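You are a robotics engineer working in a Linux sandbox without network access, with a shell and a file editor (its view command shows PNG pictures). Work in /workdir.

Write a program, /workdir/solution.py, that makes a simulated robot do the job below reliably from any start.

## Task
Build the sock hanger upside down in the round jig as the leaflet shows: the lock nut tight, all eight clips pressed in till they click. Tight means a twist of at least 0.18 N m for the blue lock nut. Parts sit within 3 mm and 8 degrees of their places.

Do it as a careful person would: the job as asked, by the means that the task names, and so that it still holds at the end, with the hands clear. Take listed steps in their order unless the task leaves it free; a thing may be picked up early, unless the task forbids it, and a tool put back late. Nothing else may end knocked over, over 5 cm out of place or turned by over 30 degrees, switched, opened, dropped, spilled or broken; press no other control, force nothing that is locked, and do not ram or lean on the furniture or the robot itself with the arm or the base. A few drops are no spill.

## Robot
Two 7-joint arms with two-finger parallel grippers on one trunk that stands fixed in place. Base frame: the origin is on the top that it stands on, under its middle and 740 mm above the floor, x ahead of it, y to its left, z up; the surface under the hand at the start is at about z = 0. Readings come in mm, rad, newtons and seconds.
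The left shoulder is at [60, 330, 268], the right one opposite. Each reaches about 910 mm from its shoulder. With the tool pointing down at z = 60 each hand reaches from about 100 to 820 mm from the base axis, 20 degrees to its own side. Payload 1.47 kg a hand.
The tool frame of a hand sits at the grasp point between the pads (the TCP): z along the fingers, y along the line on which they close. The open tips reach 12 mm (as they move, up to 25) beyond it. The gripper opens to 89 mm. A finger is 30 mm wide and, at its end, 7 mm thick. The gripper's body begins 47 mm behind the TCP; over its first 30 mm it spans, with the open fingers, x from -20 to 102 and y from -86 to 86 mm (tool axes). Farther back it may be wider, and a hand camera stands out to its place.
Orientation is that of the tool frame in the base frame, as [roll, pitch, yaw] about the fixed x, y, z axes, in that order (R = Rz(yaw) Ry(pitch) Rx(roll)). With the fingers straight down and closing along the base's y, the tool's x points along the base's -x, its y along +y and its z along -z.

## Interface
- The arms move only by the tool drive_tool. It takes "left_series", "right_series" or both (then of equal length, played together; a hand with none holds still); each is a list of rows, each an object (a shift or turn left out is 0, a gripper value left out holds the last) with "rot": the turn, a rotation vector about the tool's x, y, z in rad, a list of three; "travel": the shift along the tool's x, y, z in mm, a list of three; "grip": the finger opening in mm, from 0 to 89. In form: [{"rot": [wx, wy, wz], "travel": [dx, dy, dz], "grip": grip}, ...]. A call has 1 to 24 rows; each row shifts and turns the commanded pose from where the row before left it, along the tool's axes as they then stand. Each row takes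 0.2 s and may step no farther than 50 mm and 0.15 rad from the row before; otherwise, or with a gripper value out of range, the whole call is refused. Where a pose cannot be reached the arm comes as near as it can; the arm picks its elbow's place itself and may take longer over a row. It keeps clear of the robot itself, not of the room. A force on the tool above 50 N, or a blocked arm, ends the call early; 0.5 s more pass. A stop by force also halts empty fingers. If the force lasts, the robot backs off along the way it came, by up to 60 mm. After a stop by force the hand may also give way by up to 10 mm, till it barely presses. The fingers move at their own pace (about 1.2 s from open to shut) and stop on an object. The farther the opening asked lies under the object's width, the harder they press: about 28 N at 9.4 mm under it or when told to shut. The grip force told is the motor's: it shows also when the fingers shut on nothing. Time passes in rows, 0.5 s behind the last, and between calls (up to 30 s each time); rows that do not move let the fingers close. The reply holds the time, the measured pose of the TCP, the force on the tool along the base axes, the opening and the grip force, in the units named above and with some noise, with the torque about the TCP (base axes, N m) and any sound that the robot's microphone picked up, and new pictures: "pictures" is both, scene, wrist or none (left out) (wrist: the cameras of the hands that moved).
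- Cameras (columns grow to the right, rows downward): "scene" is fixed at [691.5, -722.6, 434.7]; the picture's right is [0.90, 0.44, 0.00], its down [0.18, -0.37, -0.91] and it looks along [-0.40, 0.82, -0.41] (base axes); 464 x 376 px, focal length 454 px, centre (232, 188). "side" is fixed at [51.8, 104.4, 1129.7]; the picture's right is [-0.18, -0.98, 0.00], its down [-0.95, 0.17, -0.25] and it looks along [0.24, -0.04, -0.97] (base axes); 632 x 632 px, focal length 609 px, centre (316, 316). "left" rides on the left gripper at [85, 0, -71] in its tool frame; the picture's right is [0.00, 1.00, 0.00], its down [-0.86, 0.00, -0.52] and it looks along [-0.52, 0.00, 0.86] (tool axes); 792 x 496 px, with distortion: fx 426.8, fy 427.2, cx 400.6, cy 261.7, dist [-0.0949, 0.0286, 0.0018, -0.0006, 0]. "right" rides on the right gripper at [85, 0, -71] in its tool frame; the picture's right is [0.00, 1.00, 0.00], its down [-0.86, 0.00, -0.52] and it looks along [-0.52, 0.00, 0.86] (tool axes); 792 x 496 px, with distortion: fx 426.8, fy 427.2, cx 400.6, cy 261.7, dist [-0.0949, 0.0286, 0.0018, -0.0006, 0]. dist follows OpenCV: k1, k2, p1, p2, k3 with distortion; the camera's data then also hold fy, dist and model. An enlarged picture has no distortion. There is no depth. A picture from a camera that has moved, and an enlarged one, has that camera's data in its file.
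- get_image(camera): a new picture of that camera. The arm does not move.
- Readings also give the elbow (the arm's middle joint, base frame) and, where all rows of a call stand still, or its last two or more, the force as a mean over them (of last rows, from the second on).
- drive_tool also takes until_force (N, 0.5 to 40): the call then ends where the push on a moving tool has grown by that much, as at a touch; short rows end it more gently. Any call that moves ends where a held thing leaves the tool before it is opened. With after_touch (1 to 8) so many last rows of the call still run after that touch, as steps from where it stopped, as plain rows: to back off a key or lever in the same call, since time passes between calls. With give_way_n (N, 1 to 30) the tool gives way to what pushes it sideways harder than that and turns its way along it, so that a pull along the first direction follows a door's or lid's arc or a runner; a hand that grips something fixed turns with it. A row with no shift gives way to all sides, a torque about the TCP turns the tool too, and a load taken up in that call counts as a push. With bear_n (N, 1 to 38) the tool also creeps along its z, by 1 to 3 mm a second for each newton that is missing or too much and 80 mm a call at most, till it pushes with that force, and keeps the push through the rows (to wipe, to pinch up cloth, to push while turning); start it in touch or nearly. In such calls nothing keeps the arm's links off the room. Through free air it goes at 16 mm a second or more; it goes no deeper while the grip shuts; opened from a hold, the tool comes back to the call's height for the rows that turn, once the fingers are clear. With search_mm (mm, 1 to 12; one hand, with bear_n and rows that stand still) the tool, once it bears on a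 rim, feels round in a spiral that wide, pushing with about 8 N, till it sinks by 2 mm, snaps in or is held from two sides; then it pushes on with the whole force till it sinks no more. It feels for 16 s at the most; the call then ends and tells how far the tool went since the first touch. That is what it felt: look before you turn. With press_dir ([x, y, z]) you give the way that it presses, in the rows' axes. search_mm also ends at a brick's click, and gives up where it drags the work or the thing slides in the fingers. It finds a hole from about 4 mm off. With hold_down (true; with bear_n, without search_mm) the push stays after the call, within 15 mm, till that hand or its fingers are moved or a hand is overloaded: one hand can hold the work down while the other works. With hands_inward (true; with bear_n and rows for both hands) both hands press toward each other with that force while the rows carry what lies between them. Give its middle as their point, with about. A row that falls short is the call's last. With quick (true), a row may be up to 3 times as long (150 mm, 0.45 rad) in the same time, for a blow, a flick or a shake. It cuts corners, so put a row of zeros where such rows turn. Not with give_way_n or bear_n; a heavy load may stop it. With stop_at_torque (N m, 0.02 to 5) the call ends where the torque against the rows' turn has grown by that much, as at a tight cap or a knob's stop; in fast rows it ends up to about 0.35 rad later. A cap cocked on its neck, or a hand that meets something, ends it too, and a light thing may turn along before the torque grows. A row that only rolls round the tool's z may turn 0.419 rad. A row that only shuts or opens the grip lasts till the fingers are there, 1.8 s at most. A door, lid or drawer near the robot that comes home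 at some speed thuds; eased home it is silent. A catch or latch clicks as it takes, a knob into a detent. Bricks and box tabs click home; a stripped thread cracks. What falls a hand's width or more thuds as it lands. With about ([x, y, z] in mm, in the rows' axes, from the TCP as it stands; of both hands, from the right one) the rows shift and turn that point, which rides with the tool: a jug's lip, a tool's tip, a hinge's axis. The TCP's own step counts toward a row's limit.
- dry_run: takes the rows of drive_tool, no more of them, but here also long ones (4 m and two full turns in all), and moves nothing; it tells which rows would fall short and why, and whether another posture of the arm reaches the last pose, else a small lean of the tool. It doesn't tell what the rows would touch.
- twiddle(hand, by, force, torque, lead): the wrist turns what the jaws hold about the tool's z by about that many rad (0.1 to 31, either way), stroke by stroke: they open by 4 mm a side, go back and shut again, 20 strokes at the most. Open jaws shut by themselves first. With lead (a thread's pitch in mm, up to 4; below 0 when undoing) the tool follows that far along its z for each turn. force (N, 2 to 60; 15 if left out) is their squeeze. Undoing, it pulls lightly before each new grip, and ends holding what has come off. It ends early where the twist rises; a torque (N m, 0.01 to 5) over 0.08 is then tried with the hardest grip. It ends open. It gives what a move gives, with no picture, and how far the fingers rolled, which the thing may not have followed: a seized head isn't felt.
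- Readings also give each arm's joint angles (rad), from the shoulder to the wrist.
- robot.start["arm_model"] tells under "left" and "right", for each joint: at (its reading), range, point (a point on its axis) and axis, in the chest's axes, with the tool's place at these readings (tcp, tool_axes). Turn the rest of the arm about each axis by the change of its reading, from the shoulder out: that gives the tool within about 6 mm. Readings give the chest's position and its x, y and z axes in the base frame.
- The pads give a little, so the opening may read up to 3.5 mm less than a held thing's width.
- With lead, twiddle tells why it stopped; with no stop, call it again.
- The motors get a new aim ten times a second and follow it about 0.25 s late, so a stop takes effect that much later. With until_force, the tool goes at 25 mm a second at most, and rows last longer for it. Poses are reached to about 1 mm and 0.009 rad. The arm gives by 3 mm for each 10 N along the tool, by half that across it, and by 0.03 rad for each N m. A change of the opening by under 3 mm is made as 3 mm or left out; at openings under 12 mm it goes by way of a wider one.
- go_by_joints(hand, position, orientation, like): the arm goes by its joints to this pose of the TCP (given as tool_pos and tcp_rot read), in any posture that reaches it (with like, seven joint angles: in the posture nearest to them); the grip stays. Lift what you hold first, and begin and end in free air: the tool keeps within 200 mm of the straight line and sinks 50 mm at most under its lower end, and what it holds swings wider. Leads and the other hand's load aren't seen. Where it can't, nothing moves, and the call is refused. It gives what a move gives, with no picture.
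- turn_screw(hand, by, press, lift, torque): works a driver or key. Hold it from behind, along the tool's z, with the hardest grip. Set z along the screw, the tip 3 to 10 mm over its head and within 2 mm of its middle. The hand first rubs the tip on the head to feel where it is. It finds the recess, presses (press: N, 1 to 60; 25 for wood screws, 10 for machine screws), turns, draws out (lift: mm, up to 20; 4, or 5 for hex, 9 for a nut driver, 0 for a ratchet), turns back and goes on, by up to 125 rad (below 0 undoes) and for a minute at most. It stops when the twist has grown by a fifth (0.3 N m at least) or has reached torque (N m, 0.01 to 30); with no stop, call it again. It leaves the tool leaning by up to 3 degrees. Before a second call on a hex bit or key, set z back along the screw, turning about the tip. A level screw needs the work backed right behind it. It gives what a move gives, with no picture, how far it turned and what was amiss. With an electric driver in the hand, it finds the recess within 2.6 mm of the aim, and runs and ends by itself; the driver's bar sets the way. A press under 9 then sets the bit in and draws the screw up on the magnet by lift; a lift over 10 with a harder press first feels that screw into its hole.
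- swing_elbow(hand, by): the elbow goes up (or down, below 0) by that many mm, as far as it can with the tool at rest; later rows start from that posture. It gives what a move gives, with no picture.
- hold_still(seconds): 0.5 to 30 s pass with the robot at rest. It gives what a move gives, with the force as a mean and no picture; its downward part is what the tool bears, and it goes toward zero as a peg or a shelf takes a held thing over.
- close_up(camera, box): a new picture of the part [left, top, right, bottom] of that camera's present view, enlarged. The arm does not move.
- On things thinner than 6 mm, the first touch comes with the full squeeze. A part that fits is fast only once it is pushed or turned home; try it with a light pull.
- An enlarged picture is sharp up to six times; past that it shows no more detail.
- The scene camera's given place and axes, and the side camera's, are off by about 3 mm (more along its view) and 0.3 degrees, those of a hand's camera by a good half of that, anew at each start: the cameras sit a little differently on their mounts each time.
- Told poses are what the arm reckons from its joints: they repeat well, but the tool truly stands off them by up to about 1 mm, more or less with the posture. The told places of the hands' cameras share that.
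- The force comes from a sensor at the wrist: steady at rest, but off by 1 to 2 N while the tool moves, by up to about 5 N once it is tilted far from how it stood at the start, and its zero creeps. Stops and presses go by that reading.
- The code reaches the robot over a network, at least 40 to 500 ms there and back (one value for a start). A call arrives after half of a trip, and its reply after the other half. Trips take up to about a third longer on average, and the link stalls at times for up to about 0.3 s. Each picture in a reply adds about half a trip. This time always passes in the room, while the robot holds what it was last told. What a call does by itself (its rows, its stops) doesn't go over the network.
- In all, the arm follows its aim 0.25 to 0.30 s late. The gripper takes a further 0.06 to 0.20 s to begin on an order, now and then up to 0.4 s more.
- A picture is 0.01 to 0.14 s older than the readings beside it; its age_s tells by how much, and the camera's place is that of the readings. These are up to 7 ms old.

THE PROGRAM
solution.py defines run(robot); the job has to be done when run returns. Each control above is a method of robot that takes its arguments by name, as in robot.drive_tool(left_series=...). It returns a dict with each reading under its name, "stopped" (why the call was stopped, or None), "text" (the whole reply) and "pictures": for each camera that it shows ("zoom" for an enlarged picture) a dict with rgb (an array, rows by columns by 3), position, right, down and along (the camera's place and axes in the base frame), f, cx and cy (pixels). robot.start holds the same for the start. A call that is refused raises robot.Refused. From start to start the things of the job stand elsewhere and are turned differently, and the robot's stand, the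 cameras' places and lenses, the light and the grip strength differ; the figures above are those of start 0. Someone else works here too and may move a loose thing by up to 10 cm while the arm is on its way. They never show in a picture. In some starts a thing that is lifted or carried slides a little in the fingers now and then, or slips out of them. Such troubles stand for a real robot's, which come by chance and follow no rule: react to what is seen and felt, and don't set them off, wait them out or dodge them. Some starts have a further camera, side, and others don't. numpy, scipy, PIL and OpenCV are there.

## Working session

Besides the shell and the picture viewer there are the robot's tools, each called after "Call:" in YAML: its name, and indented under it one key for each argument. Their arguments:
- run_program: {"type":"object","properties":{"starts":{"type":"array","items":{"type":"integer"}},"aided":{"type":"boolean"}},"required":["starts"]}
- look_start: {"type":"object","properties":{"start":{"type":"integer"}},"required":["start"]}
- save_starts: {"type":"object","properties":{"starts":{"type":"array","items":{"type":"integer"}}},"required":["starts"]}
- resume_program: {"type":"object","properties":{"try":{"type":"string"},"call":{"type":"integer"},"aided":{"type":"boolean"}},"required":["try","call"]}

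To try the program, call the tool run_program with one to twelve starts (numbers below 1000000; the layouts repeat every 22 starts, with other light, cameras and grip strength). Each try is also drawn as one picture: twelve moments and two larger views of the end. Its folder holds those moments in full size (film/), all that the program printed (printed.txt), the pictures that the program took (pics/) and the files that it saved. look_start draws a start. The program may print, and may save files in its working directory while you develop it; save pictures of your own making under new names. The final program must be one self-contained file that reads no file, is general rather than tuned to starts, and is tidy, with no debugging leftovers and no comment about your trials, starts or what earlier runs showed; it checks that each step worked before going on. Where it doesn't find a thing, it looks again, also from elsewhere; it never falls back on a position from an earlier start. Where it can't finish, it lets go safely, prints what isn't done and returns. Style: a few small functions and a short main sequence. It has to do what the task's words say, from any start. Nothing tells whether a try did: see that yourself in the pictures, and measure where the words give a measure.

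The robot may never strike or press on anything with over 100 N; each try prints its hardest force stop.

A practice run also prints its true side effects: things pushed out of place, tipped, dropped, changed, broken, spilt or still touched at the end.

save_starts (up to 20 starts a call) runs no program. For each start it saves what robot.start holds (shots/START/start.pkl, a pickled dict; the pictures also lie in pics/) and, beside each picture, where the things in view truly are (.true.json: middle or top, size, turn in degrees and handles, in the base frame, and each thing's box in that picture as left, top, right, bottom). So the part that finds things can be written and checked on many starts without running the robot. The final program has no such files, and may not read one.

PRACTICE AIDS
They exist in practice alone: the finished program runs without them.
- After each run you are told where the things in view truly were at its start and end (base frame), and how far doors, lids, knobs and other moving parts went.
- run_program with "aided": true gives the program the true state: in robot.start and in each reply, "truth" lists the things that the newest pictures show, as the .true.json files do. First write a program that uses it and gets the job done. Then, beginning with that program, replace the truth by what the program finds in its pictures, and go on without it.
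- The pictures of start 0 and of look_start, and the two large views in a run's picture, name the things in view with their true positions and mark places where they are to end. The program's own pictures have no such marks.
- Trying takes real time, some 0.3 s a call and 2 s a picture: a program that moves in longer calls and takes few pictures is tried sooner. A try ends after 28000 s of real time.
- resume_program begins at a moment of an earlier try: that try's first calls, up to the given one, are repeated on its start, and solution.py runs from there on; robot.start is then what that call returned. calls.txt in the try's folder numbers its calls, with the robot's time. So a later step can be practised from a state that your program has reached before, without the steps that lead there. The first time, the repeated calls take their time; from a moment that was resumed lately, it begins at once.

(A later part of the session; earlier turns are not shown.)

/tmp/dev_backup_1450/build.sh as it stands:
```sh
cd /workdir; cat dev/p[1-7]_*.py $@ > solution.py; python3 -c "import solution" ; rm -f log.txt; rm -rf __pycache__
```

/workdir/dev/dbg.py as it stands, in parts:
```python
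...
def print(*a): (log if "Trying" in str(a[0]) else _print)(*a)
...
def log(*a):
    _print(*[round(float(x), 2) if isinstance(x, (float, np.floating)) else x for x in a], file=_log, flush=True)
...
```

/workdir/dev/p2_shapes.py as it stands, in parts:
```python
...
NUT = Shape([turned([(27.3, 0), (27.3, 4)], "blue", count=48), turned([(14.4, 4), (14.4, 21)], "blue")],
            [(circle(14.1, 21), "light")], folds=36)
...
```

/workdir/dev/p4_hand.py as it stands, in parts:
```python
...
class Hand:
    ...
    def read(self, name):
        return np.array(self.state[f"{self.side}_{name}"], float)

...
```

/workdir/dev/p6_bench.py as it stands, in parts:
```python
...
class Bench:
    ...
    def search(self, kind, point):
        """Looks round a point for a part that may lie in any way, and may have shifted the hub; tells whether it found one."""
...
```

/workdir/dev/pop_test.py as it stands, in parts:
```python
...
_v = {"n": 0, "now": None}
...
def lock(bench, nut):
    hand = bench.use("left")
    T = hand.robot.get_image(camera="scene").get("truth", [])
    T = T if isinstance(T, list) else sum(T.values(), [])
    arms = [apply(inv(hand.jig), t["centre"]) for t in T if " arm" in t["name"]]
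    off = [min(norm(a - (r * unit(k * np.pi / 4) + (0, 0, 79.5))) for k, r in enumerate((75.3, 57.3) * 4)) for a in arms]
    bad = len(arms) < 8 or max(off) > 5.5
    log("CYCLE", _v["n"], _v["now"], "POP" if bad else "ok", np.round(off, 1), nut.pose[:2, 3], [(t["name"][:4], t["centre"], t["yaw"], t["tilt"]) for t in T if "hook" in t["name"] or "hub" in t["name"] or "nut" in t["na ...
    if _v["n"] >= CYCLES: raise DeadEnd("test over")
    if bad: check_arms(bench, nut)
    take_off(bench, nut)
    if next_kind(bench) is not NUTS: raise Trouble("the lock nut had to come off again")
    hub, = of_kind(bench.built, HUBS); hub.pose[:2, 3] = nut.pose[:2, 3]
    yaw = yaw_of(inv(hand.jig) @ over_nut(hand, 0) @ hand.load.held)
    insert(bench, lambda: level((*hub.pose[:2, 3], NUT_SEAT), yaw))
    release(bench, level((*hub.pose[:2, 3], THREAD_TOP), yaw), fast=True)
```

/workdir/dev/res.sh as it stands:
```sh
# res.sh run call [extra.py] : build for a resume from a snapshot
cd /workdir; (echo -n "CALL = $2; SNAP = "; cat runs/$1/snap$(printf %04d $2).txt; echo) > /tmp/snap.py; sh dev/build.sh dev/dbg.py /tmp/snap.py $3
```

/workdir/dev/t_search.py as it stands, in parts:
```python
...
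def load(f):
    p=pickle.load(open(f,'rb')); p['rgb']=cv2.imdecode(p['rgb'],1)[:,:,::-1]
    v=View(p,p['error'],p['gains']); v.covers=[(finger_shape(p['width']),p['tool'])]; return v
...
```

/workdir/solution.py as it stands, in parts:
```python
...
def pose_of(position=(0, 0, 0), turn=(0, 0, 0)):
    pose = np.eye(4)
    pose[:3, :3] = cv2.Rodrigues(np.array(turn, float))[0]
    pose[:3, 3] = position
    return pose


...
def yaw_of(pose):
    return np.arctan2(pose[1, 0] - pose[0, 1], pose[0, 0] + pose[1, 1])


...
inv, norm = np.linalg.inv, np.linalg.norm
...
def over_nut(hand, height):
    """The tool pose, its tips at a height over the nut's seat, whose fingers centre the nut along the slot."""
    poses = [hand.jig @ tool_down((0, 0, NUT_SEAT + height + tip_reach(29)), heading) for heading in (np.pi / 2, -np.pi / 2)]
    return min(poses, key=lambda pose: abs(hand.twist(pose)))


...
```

Call:
run_program:
  starts: [66,67,68,69,71,72,74,77]

```text
start 66: the program ran to its end; ended at 1263 s after 687 calls; force stops 0; side effects: none; picture: runs/054_start66/film.png
truly, at the start (base frame, mm): white hanger hook middle [496.0, -138.0, 50.0], turned -67.0 degrees; grey pinned hub middle [468.0, -280.0, 9.0], turned -86.0 degrees; long teal arm middle [215.0, 243.0, 8.0], turned -73.0 degrees; short orange arm middle [116.0, 433.0, 8.0], turned -85.0 degrees; long teal arm middle [281.0, 300.0, 8.0], turned -102.0 degrees; short orange arm middle [253.0, 479.0, 8.0], turned -52.0 degrees; long teal arm middle [342.0, 274.0, 8.0], turned -79.0 degrees; short orange arm middle [333.0, 463.0, 8.0], turned -95.0 degrees; long teal arm middle [412.0, 315.0, 8.0], turned -66.0 degrees; short orange arm middle [477.0, 446.0, 8.0], turned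 -64.0 degrees; yellow swivel clip middle [133.0, -125.0, 31.0], turned -53.0 degrees; yellow swivel clip middle [161.0, -161.0, 31.0], turned -53.0 degrees; yellow swivel clip middle [188.0, -198.0, 31.0], turned -53.0 degrees; yellow swivel clip middle [216.0, -235.0, 31.0], turned -53.0 degrees; yellow swivel clip middle [174.0, -95.0, 31.0], turned -53.0 degrees; yellow swivel clip middle [201.0, -132.0, 31.0], turned -53.0 degrees
truly, at the end (base frame, mm): white hanger hook middle [365.0, 50.0, 50.0], turned -92.0 degrees; grey pinned hub middle [366.0, 50.0, 71.0], turned 178.0 degrees; long teal arm middle [291.0, 50.0, 80.0], turned -179.0 degrees; short orange arm middle [406.0, 90.0, 80.0], turned 46.0 degrees; long teal arm middle [366.0, 125.0, 80.0], turned 91.0 degrees; short orange arm middle [325.0, 10.0, 80.0], turned -134.0 degrees; long teal arm middle [365.0, -25.0, 80.0], turned -90.0 degrees; short orange arm middle [325.0, 91.0, 80.0], turned 136.0 degrees; long teal arm middle [442.0, 50.0, 80.0], turned 1.0 degrees; short orange arm middle [406.0, 9.0, 80.0], turned -44.0 degrees; yellow swivel clip middle [430.0, -15.0, 102.0], turned -48.0 degrees; yellow swivel clip middle [300.0, 115.0, 102.0], turned -44.0 degrees; yellow swivel clip middle [301.0, -15.0, 102.0], turned 43.0 degrees; yellow swivel clip middle [430.0, 115.0, 102.0], turned -134.0 degrees; yellow swivel clip middle [494.0, 51.0, 102.0], turned 180.0 degrees; yellow swivel clip middle [365.0, -77.0, 102.0], turned -91.0 degrees
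The sock hanger is built.

start 67: the program ran to its end; ended at 1755 s after 799 calls; force stops 1, the hardest at 61 N; side effects: none; picture: runs/054_start67/film.png
truly, at the start (base frame, mm): white hanger hook middle [485.0, -84.0, 50.0], turned -116.0 degrees; grey pinned hub middle [521.0, -267.0, 9.0], turned -87.0 degrees; long teal arm middle [152.0, 261.0, 8.0], turned -76.0 degrees; short orange arm middle [372.0, 328.0, 8.0], turned -103.0 degrees; long teal arm middle [228.0, 195.0, 8.0], turned -78.0 degrees; short orange arm middle [289.0, 405.0, 8.0], turned -99.0 degrees; long teal arm middle [318.0, 253.0, 8.0], turned -99.0 degrees; short orange arm middle [354.0, 437.0, 8.0], turned -88.0 degrees; long teal arm middle [425.0, 268.0, 8.0], turned -97.0 degrees; short orange arm middle [507.0, 462.0, 8.0], turned -104.0 degrees; yellow swivel clip middle [167.0, -140.0, 31.0], turned -71.0 degrees; yellow swivel clip middle [182.0, -184.0, 31.0], turned -71.0 degrees; yellow swivel clip middle [198.0, -227.0, 31.0], turned -71.0 degrees; yellow swivel clip middle [213.0, -271.0, 31.0], turned -71.0 degrees; yellow swivel clip middle [214.0, -124.0, 31.0], turned -71.0 degrees; yellow swivel clip middle [229.0, -167.0, 31.0], turned -71.0 degrees
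truly, at the end (base frame, mm): white hanger hook middle [365.0, 49.0, 50.0], turned -88.0 degrees; grey pinned hub middle [364.0, 49.0, 71.0], turned 3.0 degrees; long teal arm middle [364.0, 125.0, 80.0], turned 89.0 degrees; short orange arm middle [324.0, 90.0, 80.0], turned 133.0 degrees; long teal arm middle [289.0, 49.0, 80.0], turned 178.0 degrees; short orange arm middle [320.0, 4.0, 83.0], turned -134.0 degrees; long teal arm middle [440.0, 50.0, 80.0], turned 0.0 degrees; short orange arm middle [405.0, 91.0, 80.0], turned 44.0 degrees; long teal arm middle [365.0, -26.0, 80.0], turned -90.0 degrees; short orange arm middle [405.0, 10.0, 80.0], turned -45.0 degrees; yellow swivel clip middle [167.0, -140.0, 31.0], turned -71.0 degrees; yellow swivel clip middle [182.0, -184.0, 31.0], turned -71.0 degrees; yellow swivel clip middle [198.0, -227.0, 31.0], turned -71.0 degrees; yellow swivel clip middle [213.0, -271.0, 31.0], turned -71.0 degrees; yellow swivel clip middle [214.0, -124.0, 31.0], turned -71.0 degrees; yellow swivel clip middle [229.0, -167.0, 31.0], turned -71.0 degrees
Not done: the left hand is caught; 1 x orange arm not fitted; 1 x lock nut not fitted; 8 x clip not fitted; the lock nut is not tight.

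start 68: the program ran to its end; ended at 975 s after 974 calls; force stops 0; side effects: none; picture: runs/054_start68/film.png
truly, at the start (base frame, mm): white hanger hook middle [440.0, -180.0, 50.0], turned -126.0 degrees; grey pinned hub middle [431.0, -286.0, 9.0], turned -91.0 degrees; long teal arm middle [205.0, 314.0, 8.0], turned -129.0 degrees; short orange arm middle [164.0, 453.0, 8.0], turned -95.0 degrees; long teal arm middle [188.0, 161.0, 8.0], turned -63.0 degrees; short orange arm middle [293.0, 470.0, 8.0], turned -86.0 degrees; long teal arm middle [291.0, 294.0, 8.0], turned -97.0 degrees; short orange arm middle [447.0, 444.0, 8.0], turned -95.0 degrees; long teal arm middle [377.0, 239.0, 8.0], turned -85.0 degrees; short orange arm middle [494.0, 386.0, 8.0], turned -106.0 degrees; yellow swivel clip middle [262.0, -173.0, 31.0], turned -95.0 degrees; yellow swivel clip middle [257.0, -219.0, 31.0], turned -95.0 degrees; yellow swivel clip middle [253.0, -265.0, 31.0], turned -95.0 degrees; yellow swivel clip middle [249.0, -310.0, 31.0], turned -95.0 degrees; yellow swivel clip middle [311.0, -178.0, 31.0], turned -95.0 degrees; yellow swivel clip middle [307.0, -223.0, 31.0], turned -95.0 degrees
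truly, at the end (base frame, mm): white hanger hook middle [365.0, 49.0, 50.0], turned -89.0 degrees; grey pinned hub middle [365.0, 49.0, 71.0], turned 97.0 degrees; long teal arm middle [479.0, 284.0, 8.0], turned 109.0 degrees; short orange arm middle [324.0, 8.0, 80.0], turned -138.0 degrees; long teal arm middle [366.0, -26.0, 80.0], turned -91.0 degrees; short orange arm middle [404.0, 90.0, 80.0], turned 42.0 degrees; long teal arm middle [289.0, 48.0, 80.0], turned 177.0 degrees; short orange arm middle [492.0, 285.0, 6.0], turned 107.0 degrees; long teal arm middle [440.0, 51.0, 80.0], turned -1.0 degrees; short orange arm middle [406.0, 10.0, 80.0], turned -46.0 degrees; yellow swivel clip middle [262.0, -173.0, 31.0], turned -95.0 degrees; yellow swivel clip middle [257.0, -219.0, 31.0], turned -95.0 degrees; yellow swivel clip middle [253.0, -265.0, 31.0], turned -95.0 degrees; yellow swivel clip middle [249.0, -310.0, 31.0], turned -95.0 degrees; yellow swivel clip middle [311.0, -178.0, 31.0], turned -95.0 degrees; yellow swivel clip middle [307.0, -223.0, 31.0], turned -95.0 degrees
Not done: no orange arm was found; 1 x orange arm not fitted; 1 x lock nut not fitted; 8 x clip not fitted; the lock nut is not tight.

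start 69: the program ran to its end; ended at 1331 s after 898 calls; force stops 0; side effects: none; picture: runs/054_start69/film.png
truly, at the start (base frame, mm): white hanger hook middle [490.0, -181.0, 50.0], turned -59.0 degrees; grey pinned hub middle [496.0, -301.0, 9.0], turned -54.0 degrees; long teal arm middle [215.0, 204.0, 8.0], turned -57.0 degrees; short orange arm middle [219.0, 373.0, 8.0], turned -52.0 degrees; long teal arm middle [295.0, 293.0, 8.0], turned -91.0 degrees; short orange arm middle [297.0, 426.0, 8.0], turned -83.0 degrees; long teal arm middle [338.0, 280.0, 8.0], turned -84.0 degrees; short orange arm middle [349.0, 416.0, 8.0], turned -99.0 degrees; long teal arm middle [434.0, 251.0, 8.0], turned -93.0 degrees; short orange arm middle [426.0, 484.0, 8.0], turned -73.0 degrees; yellow swivel clip middle [273.0, -183.0, 31.0], turned -113.0 degrees; yellow swivel clip middle [255.0, -226.0, 31.0], turned -113.0 degrees; yellow swivel clip middle [237.0, -268.0, 31.0], turned -113.0 degrees; yellow swivel clip middle [219.0, -310.0, 31.0], turned -113.0 degrees; yellow swivel clip middle [319.0, -203.0, 31.0], turned -113.0 degrees; yellow swivel clip middle [301.0, -245.0, 31.0], turned -113.0 degrees
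truly, at the end (base frame, mm): white hanger hook middle [365.0, 50.0, 50.0], turned -92.0 degrees; grey pinned hub middle [366.0, 49.0, 71.0], turned -3.0 degrees; long teal arm middle [366.0, 124.0, 80.0], turned 91.0 degrees; short orange arm middle [406.0, 91.0, 80.0], turned 47.0 degrees; long teal arm middle [290.0, 50.0, 80.0], turned 180.0 degrees; short orange arm middle [324.0, 9.0, 80.0], turned -135.0 degrees; long teal arm middle [365.0, -26.0, 80.0], turned -90.0 degrees; short orange arm middle [325.0, 91.0, 80.0], turned 135.0 degrees; long teal arm middle [440.0, 50.0, 80.0], turned 2.0 degrees; short orange arm middle [406.0, 9.0, 80.0], turned -43.0 degrees; yellow swivel clip middle [365.0, -79.0, 102.0], turned -91.0 degrees; yellow swivel clip middle [431.0, -14.0, 102.0], turned 134.0 degrees; yellow swivel clip middle [299.0, -15.0, 102.0], turned 43.0 degrees; yellow swivel clip middle [429.0, 116.0, 102.0], turned -133.0 degrees; yellow swivel clip middle [493.0, 51.0, 102.0], turned 180.0 degrees; yellow swivel clip middle [238.0, 51.0, 102.0], turned -1.0 degrees
The sock hanger is built.

start 71: the program ran to its end; ended at 1305 s after 745 calls; force stops 0; side effects: none; picture: runs/054_start71/film.png
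truly, at the start (base frame, mm): white hanger hook middle [393.0, -132.0, 50.0], turned -89.0 degrees; grey pinned hub middle [400.0, -263.0, 9.0], turned -97.0 degrees; long teal arm middle [175.0, 188.0, 8.0], turned -115.0 degrees; short orange arm middle [189.0, 356.0, 8.0], turned -90.0 degrees; long teal arm middle [246.0, 253.0, 8.0], turned -92.0 degrees; short orange arm middle [217.0, 477.0, 8.0], turned -66.0 degrees; long teal arm middle [296.0, 314.0, 8.0], turned -86.0 degrees; short orange arm middle [297.0, 463.0, 8.0], turned -90.0 degrees; long teal arm middle [347.0, 316.0, 8.0], turned -88.0 degrees; short orange arm middle [361.0, 441.0, 8.0], turned -81.0 degrees; yellow swivel clip middle [240.0, -138.0, 31.0], turned -127.0 degrees; yellow swivel clip middle [212.0, -174.0, 31.0], turned -127.0 degrees; yellow swivel clip middle [184.0, -211.0, 31.0], turned -127.0 degrees; yellow swivel clip middle [156.0, -247.0, 31.0], turned -127.0 degrees; yellow swivel clip middle [279.0, -168.0, 31.0], turned -127.0 degrees; yellow swivel clip middle [251.0, -205.0, 31.0], turned -127.0 degrees
truly, at the end (base frame, mm): white hanger hook middle [315.0, 50.0, 50.0], turned -92.0 degrees; grey pinned hub middle [315.0, 51.0, 71.0], turned 88.0 degrees; long teal arm middle [391.0, 51.0, 80.0], turned 0.0 degrees; short orange arm middle [356.0, 92.0, 80.0], turned 46.0 degrees; long teal arm middle [316.0, 127.0, 80.0], turned 91.0 degrees; short orange arm middle [275.0, 92.0, 80.0], turned 137.0 degrees; long teal arm middle [240.0, 51.0, 80.0], turned -179.0 degrees; short orange arm middle [275.0, 11.0, 80.0], turned -134.0 degrees; long teal arm middle [315.0, -24.0, 80.0], turned -90.0 degrees; short orange arm middle [356.0, 10.0, 80.0],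 turned -45.0 degrees; yellow swivel clip middle [315.0, -77.0, 102.0], turned -91.0 degrees; yellow swivel clip middle [315.0, 179.0, 102.0], turned -90.0 degrees; yellow swivel clip middle [251.0, -14.0, 102.0], turned -136.0 degrees; yellow swivel clip middle [380.0, 116.0, 102.0], turned -134.0 degrees; yellow swivel clip middle [443.0, 51.0, 102.0], turned 180.0 degrees; yellow swivel clip middle [188.0, 50.0, 102.0], turned 1.0 degrees
The sock hanger is built.

start 72: the program ran to its end; ended at 1585 s after 903 calls; force stops 0; side effects: none; picture: runs/054_start72/film.png
truly, at the start (base frame, mm): white hanger hook middle [502.0, -73.0, 50.0], turned -106.0 degrees; grey pinned hub middle [531.0, -201.0, 9.0], turned -84.0 degrees; long teal arm middle [179.0, 193.0, 8.0], turned -73.0 degrees; short orange arm middle [150.0, 429.0, 8.0], turned -86.0 degrees; long teal arm middle [267.0, 288.0, 8.0], turned -103.0 degrees; short orange arm middle [190.0, 426.0, 8.0], turned -91.0 degrees; long teal arm middle [438.0, 220.0, 8.0], turned -76.0 degrees; short orange arm middle [275.0, 450.0, 8.0], turned -73.0 degrees; long teal arm middle [349.0, 296.0, 8.0], turned -62.0 degrees; short orange arm middle [446.0, 430.0, 8.0], turned -104.0 degrees; yellow swivel clip middle [303.0, -172.0, 31.0], turned -122.0 degrees; yellow swivel clip middle [278.0, -211.0, 31.0], turned -122.0 degrees; yellow swivel clip middle [254.0, -250.0, 31.0], turned -122.0 degrees; yellow swivel clip middle [229.0, -289.0, 31.0], turned -122.0 degrees; yellow swivel clip middle [345.0, -199.0, 31.0], turned -122.0 degrees; yellow swivel clip middle [321.0, -238.0, 31.0], turned -122.0 degrees
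truly, at the end (base frame, mm): white hanger hook middle [365.0, 50.0, 50.0], turned -89.0 degrees; grey pinned hub middle [365.0, 50.0, 71.0], turned -90.0 degrees; long teal arm middle [441.0, 50.0, 80.0], turned 1.0 degrees; short orange arm middle [324.0, 9.0, 80.0], turned -135.0 degrees; long teal arm middle [365.0, 126.0, 80.0], turned 90.0 degrees; short orange arm middle [405.0, 90.0, 80.0], turned 45.0 degrees; long teal arm middle [365.0, -25.0, 80.0], turned -90.0 degrees; short orange arm middle [325.0, 91.0, 80.0], turned 135.0 degrees; long teal arm middle [290.0, 51.0, 80.0], turned 180.0 degrees; short orange arm middle [406.0, 10.0, 80.0], turned -44.0 degrees; yellow swivel clip middle [301.0, 115.0, 102.0], turned 135.0 degrees; yellow swivel clip middle [237.0, 51.0, 102.0], turned 0.0 degrees; yellow swivel clip middle [431.0, -15.0, 102.0], turned 134.0 degrees; yellow swivel clip middle [430.0, 115.0, 102.0], turned -134.0 degrees; yellow swivel clip middle [300.0, -15.0, 102.0], turned -136.0 degrees; yellow swivel clip middle [365.0, -78.0, 102.0], turned -91.0 degrees
The sock hanger is built.

start 74: the program ran to its end; ended at 1400 s after 731 calls; force stops 0; side effects: none; picture: runs/054_start74/film.png
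truly, at the start (base frame, mm): white hanger hook middle [423.0, -188.0, 50.0], turned -102.0 degrees; grey pinned hub middle [363.0, -325.0, 9.0], turned -84.0 degrees; long teal arm middle [181.0, 278.0, 8.0], turned -58.0 degrees; short orange arm middle [191.0, 432.0, 8.0], turned -69.0 degrees; long teal arm middle [261.0, 255.0, 8.0], turned -92.0 degrees; short orange arm middle [243.0, 445.0, 8.0], turned -95.0 degrees; long teal arm middle [314.0, 274.0, 8.0], turned -98.0 degrees; short orange arm middle [323.0, 455.0, 8.0], turned -104.0 degrees; long teal arm middle [370.0, 243.0, 8.0], turned -88.0 degrees; short orange arm middle [489.0, 388.0, 8.0], turned -72.0 degrees; yellow swivel clip middle [211.0, -101.0, 31.0], turned -99.0 degrees; yellow swivel clip middle [204.0, -147.0, 31.0], turned -99.0 degrees; yellow swivel clip middle [197.0, -192.0, 31.0], turned -99.0 degrees; yellow swivel clip middle [191.0, -238.0, 31.0], turned -99.0 degrees; yellow swivel clip middle [261.0, -109.0, 31.0], turned -99.0 degrees; yellow swivel clip middle [254.0, -154.0, 31.0], turned -99.0 degrees
truly, at the end (base frame, mm): white hanger hook middle [365.0, 50.0, 50.0], turned -92.0 degrees; grey pinned hub middle [366.0, 50.0, 71.0], turned -2.0 degrees; long teal arm middle [366.0, 125.0, 80.0], turned 91.0 degrees; short orange arm middle [324.0, 10.0, 80.0], turned -135.0 degrees; long teal arm middle [290.0, 51.0, 80.0], turned -180.0 degrees; short orange arm middle [406.0, 91.0, 80.0], turned 47.0 degrees; long teal arm middle [365.0, -25.0, 80.0], turned -90.0 degrees; short orange arm middle [325.0, 91.0, 80.0], turned 136.0 degrees; long teal arm middle [441.0, 50.0, 80.0], turned 1.0 degrees; short orange arm middle [407.0, 9.0, 80.0], turned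 -44.0 degrees; yellow swivel clip middle [365.0, -78.0, 102.0], turned -90.0 degrees; yellow swivel clip middle [365.0, 178.0, 102.0], turned -90.0 degrees; yellow swivel clip middle [430.0, 116.0, 102.0], turned -133.0 degrees; yellow swivel clip middle [300.0, -14.0, 102.0], turned -138.0 degrees; yellow swivel clip middle [494.0, 51.0, 102.0], turned 180.0 degrees; yellow swivel clip middle [237.0, 51.0, 102.0], turned -1.0 degrees
The sock hanger is built.

start 77: the program ran to its end; ended at 1596 s after 906 calls; force stops 0; side effects: none; picture: runs/054_start77/film.png
truly, at the start (base frame, mm): white hanger hook middle [426.0, -162.0, 50.0], turned -104.0 degrees; grey pinned hub middle [540.0, -238.0, 9.0], turned -85.0 degrees; long teal arm middle [180.0, 246.0, 8.0], turned -121.0 degrees; short orange arm middle [211.0, 402.0, 8.0], turned -67.0 degrees; long teal arm middle [292.0, 260.0, 8.0], turned -99.0 degrees; short orange arm middle [305.0, 474.0, 8.0], turned -94.0 degrees; long teal arm middle [340.0, 314.0, 8.0], turned -94.0 degrees; short orange arm middle [352.0, 447.0, 8.0], turned -88.0 degrees; long teal arm middle [493.0, 189.0, 8.0], turned -98.0 degrees; short orange arm middle [409.0, 450.0, 8.0], turned -111.0 degrees; yellow swivel clip middle [157.0, -80.0, 31.0], turned -69.0 degrees; yellow swivel clip middle [174.0, -122.0, 31.0], turned -69.0 degrees; yellow swivel clip middle [190.0, -165.0, 31.0], turned -69.0 degrees; yellow swivel clip middle [207.0, -208.0, 31.0], turned -69.0 degrees; yellow swivel clip middle [204.0, -62.0, 31.0], turned -69.0 degrees; yellow swivel clip middle [220.0, -105.0, 31.0], turned -69.0 degrees
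truly, at the end (base frame, mm): white hanger hook middle [365.0, 50.0, 50.0], turned -91.0 degrees; grey pinned hub middle [365.0, 50.0, 71.0], turned -3.0 degrees; long teal arm middle [440.0, 50.0, 80.0], turned 2.0 degrees; short orange arm middle [405.0, 90.0, 80.0], turned 47.0 degrees; long teal arm middle [366.0, 125.0, 80.0], turned 91.0 degrees; short orange arm middle [325.0, 91.0, 80.0], turned 136.0 degrees; long teal arm middle [289.0, 51.0, 80.0], turned -180.0 degrees; short orange arm middle [324.0, 10.0, 80.0], turned -134.0 degrees; long teal arm middle [365.0, -26.0, 80.0], turned -89.0 degrees; short orange arm middle [406.0, 10.0, 80.0], turned -43.0 degrees; yellow swivel clip middle [299.0, -15.0, 102.0], turned -136.0 degrees; yellow swivel clip middle [366.0, -78.0, 102.0], turned -90.0 degrees; yellow swivel clip middle [237.0, 50.0, 102.0], turned -3.0 degrees; yellow swivel clip middle [365.0, 178.0, 102.0], turned -89.0 degrees; yellow swivel clip middle [431.0, -14.0, 102.0], turned 135.0 degrees; yellow swivel clip middle [492.0, 51.0, 102.0], turned -180.0 degrees
The sock hanger is built.
```

```bash
cd /workdir; for r in runs/054_*; do echo "== $r"; grep -E "TROUBLE|DROP|FINAL|^flange|^TIGHTEN|Error" $r/log.txt | cut -c1-200; done
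```

```text
== runs/054_start66
flange True 79.92
TIGHTEN True [-0.03 -0.01  0.22  0.23  0.19  0.23  0.25  0.28  0.31  0.37  0.33]
FINAL [0.3 0.5 0.5 0.3 0.5 0.7 0.1 0.3 1.7] [(0.1, -0.2)]
== runs/054_start67
TROUBLE the hub was not where it had been
TROUBLE the lock nut had to come off again
TROUBLE the lock nut had to come off again
TROUBLE the orange arm lies where it can't be taken
TROUBLE the orange arm lies where it can't be taken
TROUBLE the orange arm lies where it can't be taken
TROUBLE the orange arm lies where it can't be taken
TROUBLE the orange arm lies where it can't be taken
TROUBLE the orange arm lies where it can't be taken
TROUBLE the orange arm lies where it can't be taken
TROUBLE the orange arm lies where it can't be taken
TROUBLE the orange arm lies where it can't be taken
TROUBLE the orange arm lies where it can't be taken
TROUBLE the orange arm lies where it can't be taken
TROUBLE the orange arm lies where it can't be taken
TROUBLE the orange arm lies where it can't be taken
TROUBLE the orange arm lies where it can't be taken
TROUBLE the orange arm lies where it can't be taken
TROUBLE the orange arm lies where it can't be taken
TROUBLE the orange arm lies where it can't be taken
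TROUBLE the orange arm lies where it can't be taken
TROUBLE the orange arm lies where it can't be taken
TROUBLE the orange arm lies where it can't be taken
TROUBLE the orange arm lies where it can't be taken
TROUBLE the orange arm lies where it can't be taken
TROUBLE the orange arm lies where it can't be taken
TROUBLE the orange arm lies where it can't be taken
TROUBLE the left hand was stopped: stopped in row 2 (left hand): the force on the tool passed its limit at 61 N (the readings are from after the stop); the commanded pose is now the measured one
== runs/054_start68
TROUBLE the orange arm was not where it had been
TROUBLE the lock nut had to come off again
TROUBLE the orange arm lies where it can't be taken
TROUBLE the orange arm lies where it can't be taken
TROUBLE the orange arm could not go straight to a seat
== runs/054_start69
TROUBLE the orange arm was not where it had been
flange True 79.45
TIGHTEN True [ 0.01 -0.02  0.27  0.22  0.27  0.01  0.29  0.3   0.37  0.35]
TROUBLE the clip could not go straight to a seat
FINAL [1.3 1.3 2.2 1.1 1.8 2.2 0.6 2.5 0.2] [(-1.3, 0.1)]
FINAL [0.2 1.2 1.3 0.6 1.5 1.  0.5 1.3 0.9] [(-0.2, -0.1)]
== runs/054_start71
TROUBLE the teal arm slipped out of the fingers
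  DROP call 266 434.4 [260.3 411.1 144.2] 0, 1.0]] heard: thud stopped in row 7 (left hand): the held thing left the tool; the commanded pose is now the measured one
TROUBLE the teal arm could not go straight to a seat
TROUBLE the lock nut was not where it had been
flange True 79.92
TIGHTEN True [ 0.   -0.01  0.32  0.33]
FINAL [1.1 0.5 0.8 0.4 0.7 0.5 0.7 1.  0.9] [(-1.0, 0.2)]
FINAL [0.3 1.5 1.  0.8 0.3 1.6 0.4 0.2 0.6] [(0.2, 0.1)]
== runs/054_start72
TROUBLE the lock nut had to come off again
TROUBLE the orange arm could not go straight to a seat
flange True 79.44
TIGHTEN True [0.   0.03 0.18 0.22 0.35 0.37 0.27 0.33 0.32 0.31 0.27 0.29 0.23 0.21 0.23 0.24 0.23 0.26 0.24]
TROUBLE the clip stands in its socket but has not clicked
FINAL [0.2 0.2 1.  0.7 0.5 0.6 0.8 0.4 1.2] [(-0.0, -0.1)]
== runs/054_start74
TROUBLE the orange arm slipped out of the fingers
  DROP call 97 195.0 [184.9 450.   53.6] 0, 1.0]] stopped in row 1 (left hand): the held thing left the tool; the commanded pose is now the measured one
flange True 79.45
TIGHTEN True [ 0.   -0.03  0.2   0.21  0.36  0.4 ]
FINAL [1.8 2.  1.3 1.2 2.2 1.7 1.2 2.2 0.5] [(-1.8, 0.3)]
FINAL [0.7 1.4 0.9 0.4 1.8 0.4 0.7 1.  1. ] [(-0.7, -0.2)]
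FINAL [0.5 1.  1.2 0.3 1.9 0.2 0.4 0.8 1.1] [(-0.4, -0.3)]
== runs/054_start77
TROUBLE the teal arm could not go straight to a seat
TROUBLE the lock nut had to come off again
TROUBLE the orange arm could not go straight to a seat
flange True 79.92
TIGHTEN True [0.01 0.02 0.31 0.41 0.42]
FINAL [1.8 1.5 1.4 1.9 1.8 0.6 1.9 0.9 1.1] [(-1.8, 0.1)]
FINAL [0.7 0.3 1.4 0.7 1.6 0.5 1.2 1.1 1.1] [(-0.7, 0.1)]
FINAL [0.4 0.3 1.3 0.7 1.4 0.6 1.  1.2 1.2] [(-0.4, 0.0)]
```

```bash
cd /workdir; for s in 67 68 72 77; do echo "== $s"; sh dev/ev2.sh 054_start$s 520; grep -A400 -m1 "BUILT lock" runs/054_start$s/log.txt | grep -E "^BUILT lock|FREE|fit measure (teal|orange)" | head -9 | cut -c1-110; done
```

```text
== 67
Bho 
p(4 0>0) !where_it_had_been p(4 0>0) h-0.27 Bhu Bor Bor Bor Bor Bte Bte Bte Bte Blo 
!to_come_off_again L0 S056:0.83@361,357,11/0 S060:0.69@365,128,83/4 p(1 4>0) h0.26 Bte Blo 
!to_come_off_again L0 S072:0.82@361,359,11/0 S076:0.22 S080:0.21 S084:0.71@325,90,63/159 p(0 None) p(0 None) !it_can't_be_taken p(0 None) p(0 None) !it_can't_be_taken S088:0.76@329,86,64/163 p(0 None) p(0 None) !it_can't_be_taken p(0 None) p(0 None) !it_can't_be_taken S092:0.42@304,-19,61/106 S096:0.77@326,91,63/158 p(0 None) p(0 None) !it_can't_be_taken p(0 None) p(0 None) !it_can't_be_taken S100:0.18 S104:0.61@326,91,63/156 p(0 None) p(0 None) !it_can't_be_taken p(0 None) p(0 None) !it_can't_be_taken S108:0.19 S1 
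BUILT lock nut [-3.70 -0.84 89.00 | 0.01 0.00 -88.89]
   fit measure orange 0.58 n122 d [0.27 0.97 0.34 | 0.41 0.51 -1.10]
   fit measure orange 0.49 n170 d [-0.51 0.02 1.01 | -0.45 1.01 0.02]
   fit measure orange 0.56 n174 d [0.40 -0.81 0.00 | -0.49 0.24 0.80]
   fit measure orange 0.60 n137 d [0.67 0.15 0.36 | -0.20 0.44 -0.47]
   fit measure teal 0.59 n212 d [4.43 -0.79 6.06 | 4.46 3.31 1.04]
   fit measure teal 0.67 n170 d [-0.29 0.23 -1.09 | -0.71 -0.41 -0.10]
   fit measure teal 0.65 n186 d [1.27 -0.45 -0.94 | 0.58 -0.34 0.26]
   fit measure teal 0.72 n131 d [0.33 -0.10 -1.38 | -2.96 -0.61 -0.11]
== 68
Bho Bhu 
p(4 16>16) !where_it_had_been p(4 31>31) h0.2 Bor Bor Bor Bor Bte Bte Bte Bte Blo 
!to_come_off_again L0 S057:0.83@361,359,11/0 S061:0.5@353,123,64/176 p(0 None) p(0 None) !it_can't_be_taken p(0 None) p(0 None) !it_can't_be_taken S065:0.77@353,123,64/176 p(0 16>T) L52 S074:0.0 S078:0.0 S082:0.0 S086:0.0 S090:0.0 S094:0.0 
BUILT lock nut [-1.87 -0.76 89.00 | 0.01 -0.00 -178.93]
   fit measure orange 0.63 n178 d [0.22 -0.30 -0.50 | -0.08 -0.16 0.92]
   fit measure orange 0.64 n117 d [0.26 -0.22 0.05 | 0.46 0.26 -0.18]
   fit measure orange 0.09 n173 d [1.23 8.86 0.16 | 0.47 -2.79 -9.68]
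   fit measure orange 0.65 n141 d [0.42 -0.13 -0.11 | 0.57 0.28 -0.34]
   fit measure teal 0.74 n142 d [0.67 0.19 -1.13 | 4.72 -0.53 0.21]
   fit measure teal 0.71 n186 d [0.41 0.11 -1.37 | -3.09 -0.40 -0.21]
   fit measure teal 0.65 n207 d [0.72 0.29 -1.05 | 0.88 -0.54 0.09]
   fit measure teal 0.69 n135 d [0.69 0.43 -1.08 | 0.26 -0.39 -0.05]
== 72
Bho Bhu Bor Bor Bor Bor Bte Bte Bte Bte Blo 
!to_come_off_again L0 S053:0.82@360,360,11/1 S057:0.72@310,102,80/48 S061:0.79@316,3,79/1 p(0 42>T) L52 S065:0.94@485,284,8/0 p(2 24>24) h-0.68 Bor Bor Blo 
p(16 16>16) p(16 16>16) h6.75 !but_has_not_clicked S082:0.75@429,113,103/0 p(16 0>0) h1.28 Bcl Bcl Bcl Bcl Bcl Bcl Bcl Bcl 
FINAL [0.2 0.2 1. 0.7 0.5 0.6 0.8 0.4 1.2] [(-0.0, -0.1)] 
BUILT lock nut [-0.25 -0.65 89.00 | -0.01 0.00 179.88]
   fit measure orange 0.17 n173 d [3.39 4.79 -5.21 | 7.91 -7.26 -2.62]
   fit measure orange 0.68 n117 d [0.27 0.20 -0.53 | 0.84 -0.04 0.24]
   fit measure orange 0.15 n170 d [2.90 -0.27 -7.37 | -6.78 -11.64 -1.59]
   fit measure orange 0.65 n141 d [-0.29 0.32 -0.25 | 0.78 0.23 0.35]
   fit measure teal 0.71 n136 d [-0.00 0.40 -1.59 | 1.37 -0.59 -0.05]
   fit measure teal 0.72 n146 d [0.47 0.28 -1.34 | 4.25 -0.51 0.22]
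   fit measure teal 0.53 n208 d [0.81 -1.09 -1.77 | -5.06 -0.65 -0.23]
   fit measure teal 0.68 n185 d [-0.20 -1.09 -1.33 | -3.83 -0.44 0.27]
== 77
Bho Bhu Bte Bte Bte Bor Bor Bor Bor 
p(1 None) p(0 32>T) L32 S043:0.85@320,359,8/1 p(1 1>0) h1.14 Bte Blo 
!to_come_off_again L0 S056:0.79@360,359,11/0 S060:0.68@450,48,79/0 S064:0.72@412,2,83/6 p(0 2>T) L8 S068:0.92@480,279,8/1 p(1 0>0) h-0.12 Bte Bor Blo Bcl Bcl Bcl Bcl Bcl Bcl Bcl Bcl 
FINAL [1.8 1.5 1.4 1.9 1.8 0.6 1.9 0.9 1.1] [(-1.8, 0.1)] FINAL [0.7 0.3 1.4 0.7 1.6 0.5 1.2 1.1 1.1] [(-0.7, 0.1)] FINAL [0.4 0.3 1.3 0.7 1.4 0.6 1. 1.2 1.2] [(-0.4, 0.0)] 
BUILT lock nut [-1.32 -0.98 89.00 | 0.01 0.00 -89.10]
   fit measure teal 0.65 n209 d [0.98 0.88 -1.17 | 4.09 -0.25 0.05]
   fit measure teal 0.72 n171 d [1.08 0.15 -1.49 | 0.57 -0.58 0.34]
   fit measure teal 0.71 n131 d [1.31 -0.67 -1.20 | -2.78 -0.63 -0.24]
   fit measure orange 0.64 n174 d [0.57 0.38 -0.37 | 0.41 0.08 -0.50]
   fit measure orange 0.66 n174 d [1.17 0.46 -0.30 | -0.41 0.23 -0.69]
   fit measure orange 0.63 n120 d [0.47 0.42 -0.13 | 0.03 0.14 0.07]
   fit measure orange 0.74 n146 d [6.07 -3.60 6.93 | 0.38 5.63 4.27]
   fit measure teal 0.62 n193 d [6.36 -2.86 6.01 | 2.91 3.36 2.44]
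```

```bash
cd /workdir && python3 - <<'EOF'
import glob,re
for f in sorted(glob.glob('runs/054_*/log.txt')+glob.glob('runs/049_*/log.txt')):
    L=open(f).read().split('\n')
    for i,l in enumerate(L):
        if l.startswith('BUILT lock'):
            j=i
            while not L[j].startswith('plan lock'): j-=1
            seg=L[j:i]
            ml=[x for x in seg if 'measure_load' in x][:2]
            t=[x for x in seg if 'TOUCH' in x]
            h=[x for x in seg if x.startswith('height')]
            v=[x.split()[1] for x in seg if x.startswith('look')]
            m=[x for x in seg if 'measure NUT' in x]
            k=i+1
            while k<len(L) and not L[k].startswith(('TROUBLE','flange')): k+=1
            print(f[5:16],'POP' if L[k].startswith('TR') else '---', v[-2:], '|'.join(re.sub(r'.*NUT (\S+) n\d+ d',r'\1',x) for x in ml), h[-1][7:] if h else '', re.sub(r'.*d ','',m[0])[:12] if m else '', l[15:28], len(t))
EOF
```

```text
049_start73 POP ['v050', 'v051'] 0.53 [1.00 -0.36 -0.01 | -0.00 0.00 0.13]|0.61 [0.07 -0.85 -0.96 | -0.84 1.68 -0.06] 8.31 [0.01 0.15 0 [-2.05 0.53 8 1
049_start73 POP ['v066', 'v067'] 0.52 [1.38 -0.36 -0.01 | 0.00 0.01 -0.11]|0.66 [0.60 -0.35 -0.86 | 0.06 1.01 0.16] 8.52 [-0.12 -0.12 [-1.82 0.73 8 1
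049_start73 --- ['v082', 'v083'] 0.52 [0.42 0.77 -0.00 | -0.01 0.01 0.26]|0.63 [0.47 0.12 -0.59 | -1.16 0.10 0.21] 8.26 [-0.04 0.59  [-2.39 0.21 8 1
049_start76 --- ['v048', 'v049'] 0.52 [-0.73 -0.37 -0.00 | -0.01 0.01 -0.09]|0.61 [-0.93 -0.74 -0.12 | -1.16 0.72 -0.12] 8.47 [0.34 0.41 0 [-1.28 0.53 8 1
049_start78 --- ['v051', 'v052'] 0.63 [0.70 -0.09 0.00 | 0.00 -0.01 0.26]|0.67 [1.41 -0.13 0.68 | -0.01 -0.80 0.00] 8.49 [0.91 -0.28  [1.37 0.51 89 1
049_start79 --- ['v047', 'v048'] 0.62 [-1.48 0.29 -0.01 | 0.00 0.01 0.08]|0.69 [-2.29 0.30 -0.59 | -0.01 1.45 0.06] 8.7 [0.67 -0.02  [-0.98 -0.50  1
049_start81 --- ['v055', 'v056'] 0.55 [0.33 0.05 -0.00 | -0.01 0.01 0.20]|0.66 [-0.07 -0.58 -0.62 | -1.12 0.63 -0.21] 8.37 [0.56 0.51 0 [-1.49 0.03 8 1
049_start83 --- ['v051', 'v052'] 0.66 [0.92 -0.87 -0.00 | 0.00 -0.01 0.08]|0.67 [1.13 -0.88 0.11 | 0.02 -0.46 0.03] 8.41 [0.62 -0.20  [-0.35 0.31 8 1
054_start66 --- ['v047', 'v048'] 0.59 [0.46 0.51 -0.00 | 0.01 -0.00 0.25]|0.60 [0.51 0.62 -0.15 | 0.75 -0.44 0.15] 8.69 [-0.19 0.12  [-0.33 -0.90  1
054_start67 POP ['v050', 'v051'] 0.64 [0.67 0.37 0.00 | 0.00 -0.01 0.12]|0.67 [0.74 0.39 -0.26 | -0.01 -0.80 0.17] 9.24 [-0.03 0.43  [-3.70 -0.84  1
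054_start67 POP ['v066', 'v067'] 0.61 [1.14 0.27 -0.00 | 0.00 -0.02 0.12]|0.75 [1.31 0.29 -0.64 | 0.10 -1.97 0.07] 8.67 [0.08 0.37 0 [-1.91 -0.46  1
054_start68 POP ['v051', 'v052'] 0.65 [0.82 0.27 0.00 | 0.01 0.01 0.01]|0.67 [0.57 0.29 -0.03 | 0.10 0.90 -0.09] 8.63 [-0.03 -0.29 [-1.87 -0.76  1
054_start69 --- ['v050', 'v051'] 0.66 [0.96 -0.39 -0.00 | 0.00 0.02 -0.03]|0.72 [0.59 -0.35 -0.11 | 0.10 1.21 0.07] 8.64 [0.19 -0.10  [-0.78 -0.60  1
054_start71 --- ['v056', 'v057'] 0.57 [-0.72 0.89 -0.01 | -0.00 0.01 -0.04]|0.63 [-1.29 0.89 -0.31 | -0.02 1.15 -0.23] 8.93 [-0.27 0.28  [-0.03 -0.41  1
054_start72 POP ['v047', 'v048'] 0.57 [0.29 -0.47 -0.00 | -0.00 0.01 -0.13]|0.63 [-0.29 -0.48 -0.34 | -0.02 1.40 -0.07] 8.55 [-0.31 0.30  [-0.25 -0.65  1
054_start72 --- ['v073', 'v074'] 0.56 [0.80 -0.44 -0.01 | -0.00 0.01 -0.12]|0.68 [-0.28 -0.32 -1.03 | -0.02 1.81 -0.02] 8.13 [0.70 0.25 0 [-0.28 0.01 8 1
054_start74 --- ['v052', 'v053'] 0.63 [1.22 -0.57 -0.00 | 0.00 0.01 0.07]|0.63 [0.95 -0.56 -0.02 | 0.07 0.88 -0.14] 8.49 [0.59 -0.03  [-1.53 -0.54  1
054_start77 POP ['v050', 'v051'] 0.66 [0.56 -0.31 -0.00 | 0.00 -0.00 -0.01]|0.63 [0.66 -0.31 0.03 | 0.07 -0.28 0.13] 8.89 [0.02 -0.43  [-1.32 -0.98  1
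054_start77 --- ['v076', 'v077'] 0.50 [0.42 -0.51 -0.00 | -0.00 -0.00 -0.13]|0.64 [-0.12 -0.56 -1.07 | -0.00 -0.50 -0.10] 8.73 [0.25 -0.34  [-1.41 -0.30  1
```

```bash
cd /workdir && python3 - <<'EOF'
import glob,re
rows=[]
for f in sorted(glob.glob('runs/0*/log.txt')):
    if f[5:8] in('050','051','052','053'): continue
    L=open(f).read().split('\n')
    for i,l in enumerate(L):
        if l.startswith('BUILT lock'):
            j=i
            while j and not L[j].startswith('plan lock'): j-=1
            seg=L[j:i]
            looks=[(k,float(re.search(r'hd (\S+)',x)[1])) for k,x in enumerate(seg) if x.startswith('look')]
            ins=[h for k,h in looks if any('inspect NUT' in y for y in seg[k+1:k+2])]
            if not ins: break
            k=i+1
            while k<len(L)-1 and not L[k].startswith(('TROUBLE','flange')): k+=1
            d=(looks[-1][1]-ins[-1]+180)%360-180
            rows.append((d,f[5:16],'POP' if L[k].startswith('TR') else '---',ins[-1],looks[-1][1],L[k][:40]))
            break
for r in sorted(rows): print(*r)
EOF
grep -l -i "nut" shots/*/pics/*.true.json | head -3; grep -ih -o '"name": "[^"]*nut[^}]*' shots/*/pics/*.true.json | head -5
```

```text
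-159.0 014_start6/ --- 3.0 -156.0 
-155.0 049_start76 --- 65.0 -90.0 flange -0.08 79.45
-148.0 054_start69 --- -2.0 -150.0 flange True 79.45
-137.0 049_start81 --- 47.0 -90.0 flange 0.23 79.92
-119.0 048_start29 --- 29.0 -90.0 flange 0.43 79.93
-99.0 049_start79 --- 9.0 -90.0 flange 0.44 79.93
-95.0 054_start68 POP 5.0 -90.0 TROUBLE the lock nut had to come off aga
-93.0 048_start35 --- 3.0 -90.0 flange 0.26 79.93
-91.0 048_start39 POP 1.0 -90.0 TROUBLE the lock nut had to come off aga
-91.0 054_start71 --- 1.0 -90.0 flange True 79.92
-90.0 049_start73 POP 30.0 -60.0 TROUBLE the lock nut had to come off aga
-86.0 054_start72 POP -4.0 -90.0 TROUBLE the lock nut had to come off aga
-59.0 020_start9/ --- 59.0 0.0 flange 84.14 0
-59.0 054_start66 --- 59.0 0.0 flange True 79.92
-55.0 026_start31 POP 55.0 0.0 TROUBLE the right hand fell short
-54.0 016_start9/ --- 54.0 0.0 flange 86.9
-50.0 054_start74 --- -40.0 -90.0 flange True 79.45
-34.0 016_start0/ --- 34.0 0.0 flange 84.07
-25.0 013_start5/ --- 1.0 -24.0 
-6.0 020_start11 --- 6.0 -0.0 flange 83.76 0
-4.0 054_start77 POP 4.0 -0.0 TROUBLE the lock nut had to come off aga
-2.0 026_start4/ POP 2.0 -0.0 TROUBLE the clip stands in its socket bu
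-1.0 020_start16 --- 1.0 -0.0 flange 84.03 0
-1.0 049_start83 --- 1.0 -0.0 flange 0.6 79.92
0.0 026_start14 --- -0.0 0.0 
0.0 026_start5/ --- 0.0 0.0 
0.0 054_start67 POP -0.0 -0.0 TROUBLE the lock nut had to come off aga
1.0 026_start18 --- -1.0 0.0 
1.0 026_start38 --- -1.0 0.0 
4.0 020_start19 --- -4.0 0.0 flange 84.38 0
7.0 049_start78 --- -7.0 -0.0 flange -0.12 79.45
149.0 013_start7/ --- 6.0 155.0 
174.0 048_start53 --- 66.0 -120.0 flange 1.07 79.93
```

```bash
cd /workdir && python3 - <<'EOF'
s=open('dev/pop_test.py').read()
s=s.replace('"E", 20','"A", 18')
s=s.replace('''    yaw = yaw_of(inv(hand.jig) @ over_nut(hand, 0) @ hand.load.held)
''','''    roll = (2.0, -1.2, 1.5, -2.2, 0.8, 2.3)[_v["n"] % 6]
    yaw = yaw_of(inv(hand.jig) @ over_nut(hand, 0) @ pose_of(turn=(0, 0, roll)) @ hand.load.held); log("TILT", roll + 1.2)
''')
open('dev/pop_test.py','w').write(s)
EOF
sh dev/res.sh 049_start73 284 dev/pop_test.py; diff <(sed -n '/^def fit_nut/,/^def socket_of/p' runs/026_start4/solution.py) /dev/null | cut -c3-170 | head -50; cat dev/pre_pop.py
```

```text
21d0
def fit_nut(bench, kind):
    hub, = of_kind(bench.built, HUBS)
    seat = fetch(bench, kind, [level((0, 0, NUT_SEAT), yaw) for yaw in TWELFTHS])
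    insert(bench, lambda: level((*hub.pose[:2, 3], NUT_SEAT), yaw_of(seat)))
    hand = bench.hand
    load, tips = hand.load, (hand.pose @ hand.load.held - hand.jig)[2, 3] + 6
    hand.load = None
    hand.grip(48)
    if lean_of(hand.pose) > 0.03:
        hand.move(backed(hand.pose, 25), step=8)
        bench.go(over_nut(hand, tips + 18))
    if not tighten(hand, tips):
        hand.call("twiddle", hand=hand.side, by=-31, lead=-PITCH)
        hand.grip(48)
        bench.lost_at = hand.jig[:3, 3]
        raise Trouble("the lock nut did not run down")
    hand.load = load
    release(bench, seat, fast=True)


def socket_of(arm):
def _state(b):
    T = b.hand.robot.get_image(camera="scene")["truth"]; _n[1] += 1
    return [(t["name"][:11], np.round(t["centre"], 1).tolist(), t["yaw"], t["tilt"]) for t in T if "arm" in t["name"] and (t["tilt"] > 3 or abs((t["yaw"] + 22.5) % 45 - 22.5) > 6 or t["centre"][2] < 77)]
def PRELUDE(b):
    h = b.hand; rng = np.random.default_rng(SEED); base = h.pose
    for k in range(60):
        h.move(shifted(base, (*rng.uniform(-1.0, 1.0, 2), 0)), step=3)
        h.move(raised(h.pose, -25), step=2.5, until_force=4)
        s = _state(b)
        if s: break
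        h.drive([{"rot": [0, 0, 0.2], "travel": [0, 0, 0.05]}] * 4 + [{"rot": [0, 0, -0.2], "travel": [0, 0, -0.05]}] * 8 + [{"travel": [0, 0, -2]}] * 5 + [{"rot": [0, 0, 0.2]}] * 4)
    log("POPPED", k, s)
    release(b, level((0, 0, THREAD_TOP)), fast=True)
_ad2 = advance
def advance(b):
    if b.locked: b.built += [Part(CLIPS, np.eye(4))] * 8; return
    _ad2(b)
def finish(b): return []
```

Call:
resume_program:
  try: "049_start73"
  call: 284
  aided: true

```text
start 73: the program ran to its end; ended at 1116 s after 442 calls; force stops 0; side effects: none; picture: runs/055_start73/film.png
truly, at the start (base frame, mm): white hanger hook middle [448.0, -253.0, 50.0], turned -114.0 degrees; grey pinned hub middle [465.0, -422.0, 9.0], turned -86.0 degrees; long teal arm middle [193.0, 134.0, 8.0], turned -103.0 degrees; short orange arm middle [239.0, 360.0, 8.0], turned -85.0 degrees; long teal arm middle [280.0, 194.0, 8.0], turned -73.0 degrees; short orange arm middle [276.0, 385.0, 8.0], turned -91.0 degrees; long teal arm middle [336.0, 218.0, 8.0], turned -85.0 degrees; short orange arm middle [460.0, 320.0, 8.0], turned -93.0 degrees; long teal arm middle [384.0, 213.0, 8.0], turned -93.0 degrees; short orange arm middle [316.0, 368.0, 8.0], turned -87.0 degrees; yellow swivel clip middle [196.0, -202.0, 31.0], turned -87.0 degrees; yellow swivel clip middle [199.0, -248.0, 31.0], turned -87.0 degrees; yellow swivel clip middle [201.0, -294.0, 31.0], turned -87.0 degrees; yellow swivel clip middle [203.0, -340.0, 31.0], turned -87.0 degrees; yellow swivel clip middle [246.0, -199.0, 31.0], turned -87.0 degrees; yellow swivel clip middle [248.0, -245.0, 31.0], turned -87.0 degrees
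truly, at the end (base frame, mm): white hanger hook middle [365.0, -52.0, 50.0], turned -88.0 degrees; grey pinned hub middle [365.0, -52.0, 71.0], turned 5.0 degrees; long teal arm middle [365.0, 24.0, 80.0], turned 89.0 degrees; short orange arm middle [405.0, -10.0, 80.0], turned 44.0 degrees; long teal arm middle [290.0, -51.0, 80.0], turned 178.0 degrees; short orange arm middle [325.0, -11.0, 80.0], turned 131.0 degrees; long teal arm middle [440.0, -50.0, 80.0], turned 0.0 degrees; short orange arm middle [406.0, -91.0, 80.0], turned -47.0 degrees; long teal arm middle [366.0, -127.0, 80.0], turned -92.0 degrees; short orange arm middle [325.0, -92.0, 80.0], turned -139.0 degrees; yellow swivel clip middle [196.0, -202.0, 31.0], turned -87.0 degrees; yellow swivel clip middle [199.0, -248.0, 31.0], turned -87.0 degrees; yellow swivel clip middle [201.0, -294.0, 31.0], turned -87.0 degrees; yellow swivel clip middle [203.0, -340.0, 31.0], turned -87.0 degrees; yellow swivel clip middle [246.0, -199.0, 31.0], turned -87.0 degrees; yellow swivel clip middle [248.0, -245.0, 31.0], turned -87.0 degrees
Not done: test over; 8 x clip not fitted; the lock nut is not tight.
```

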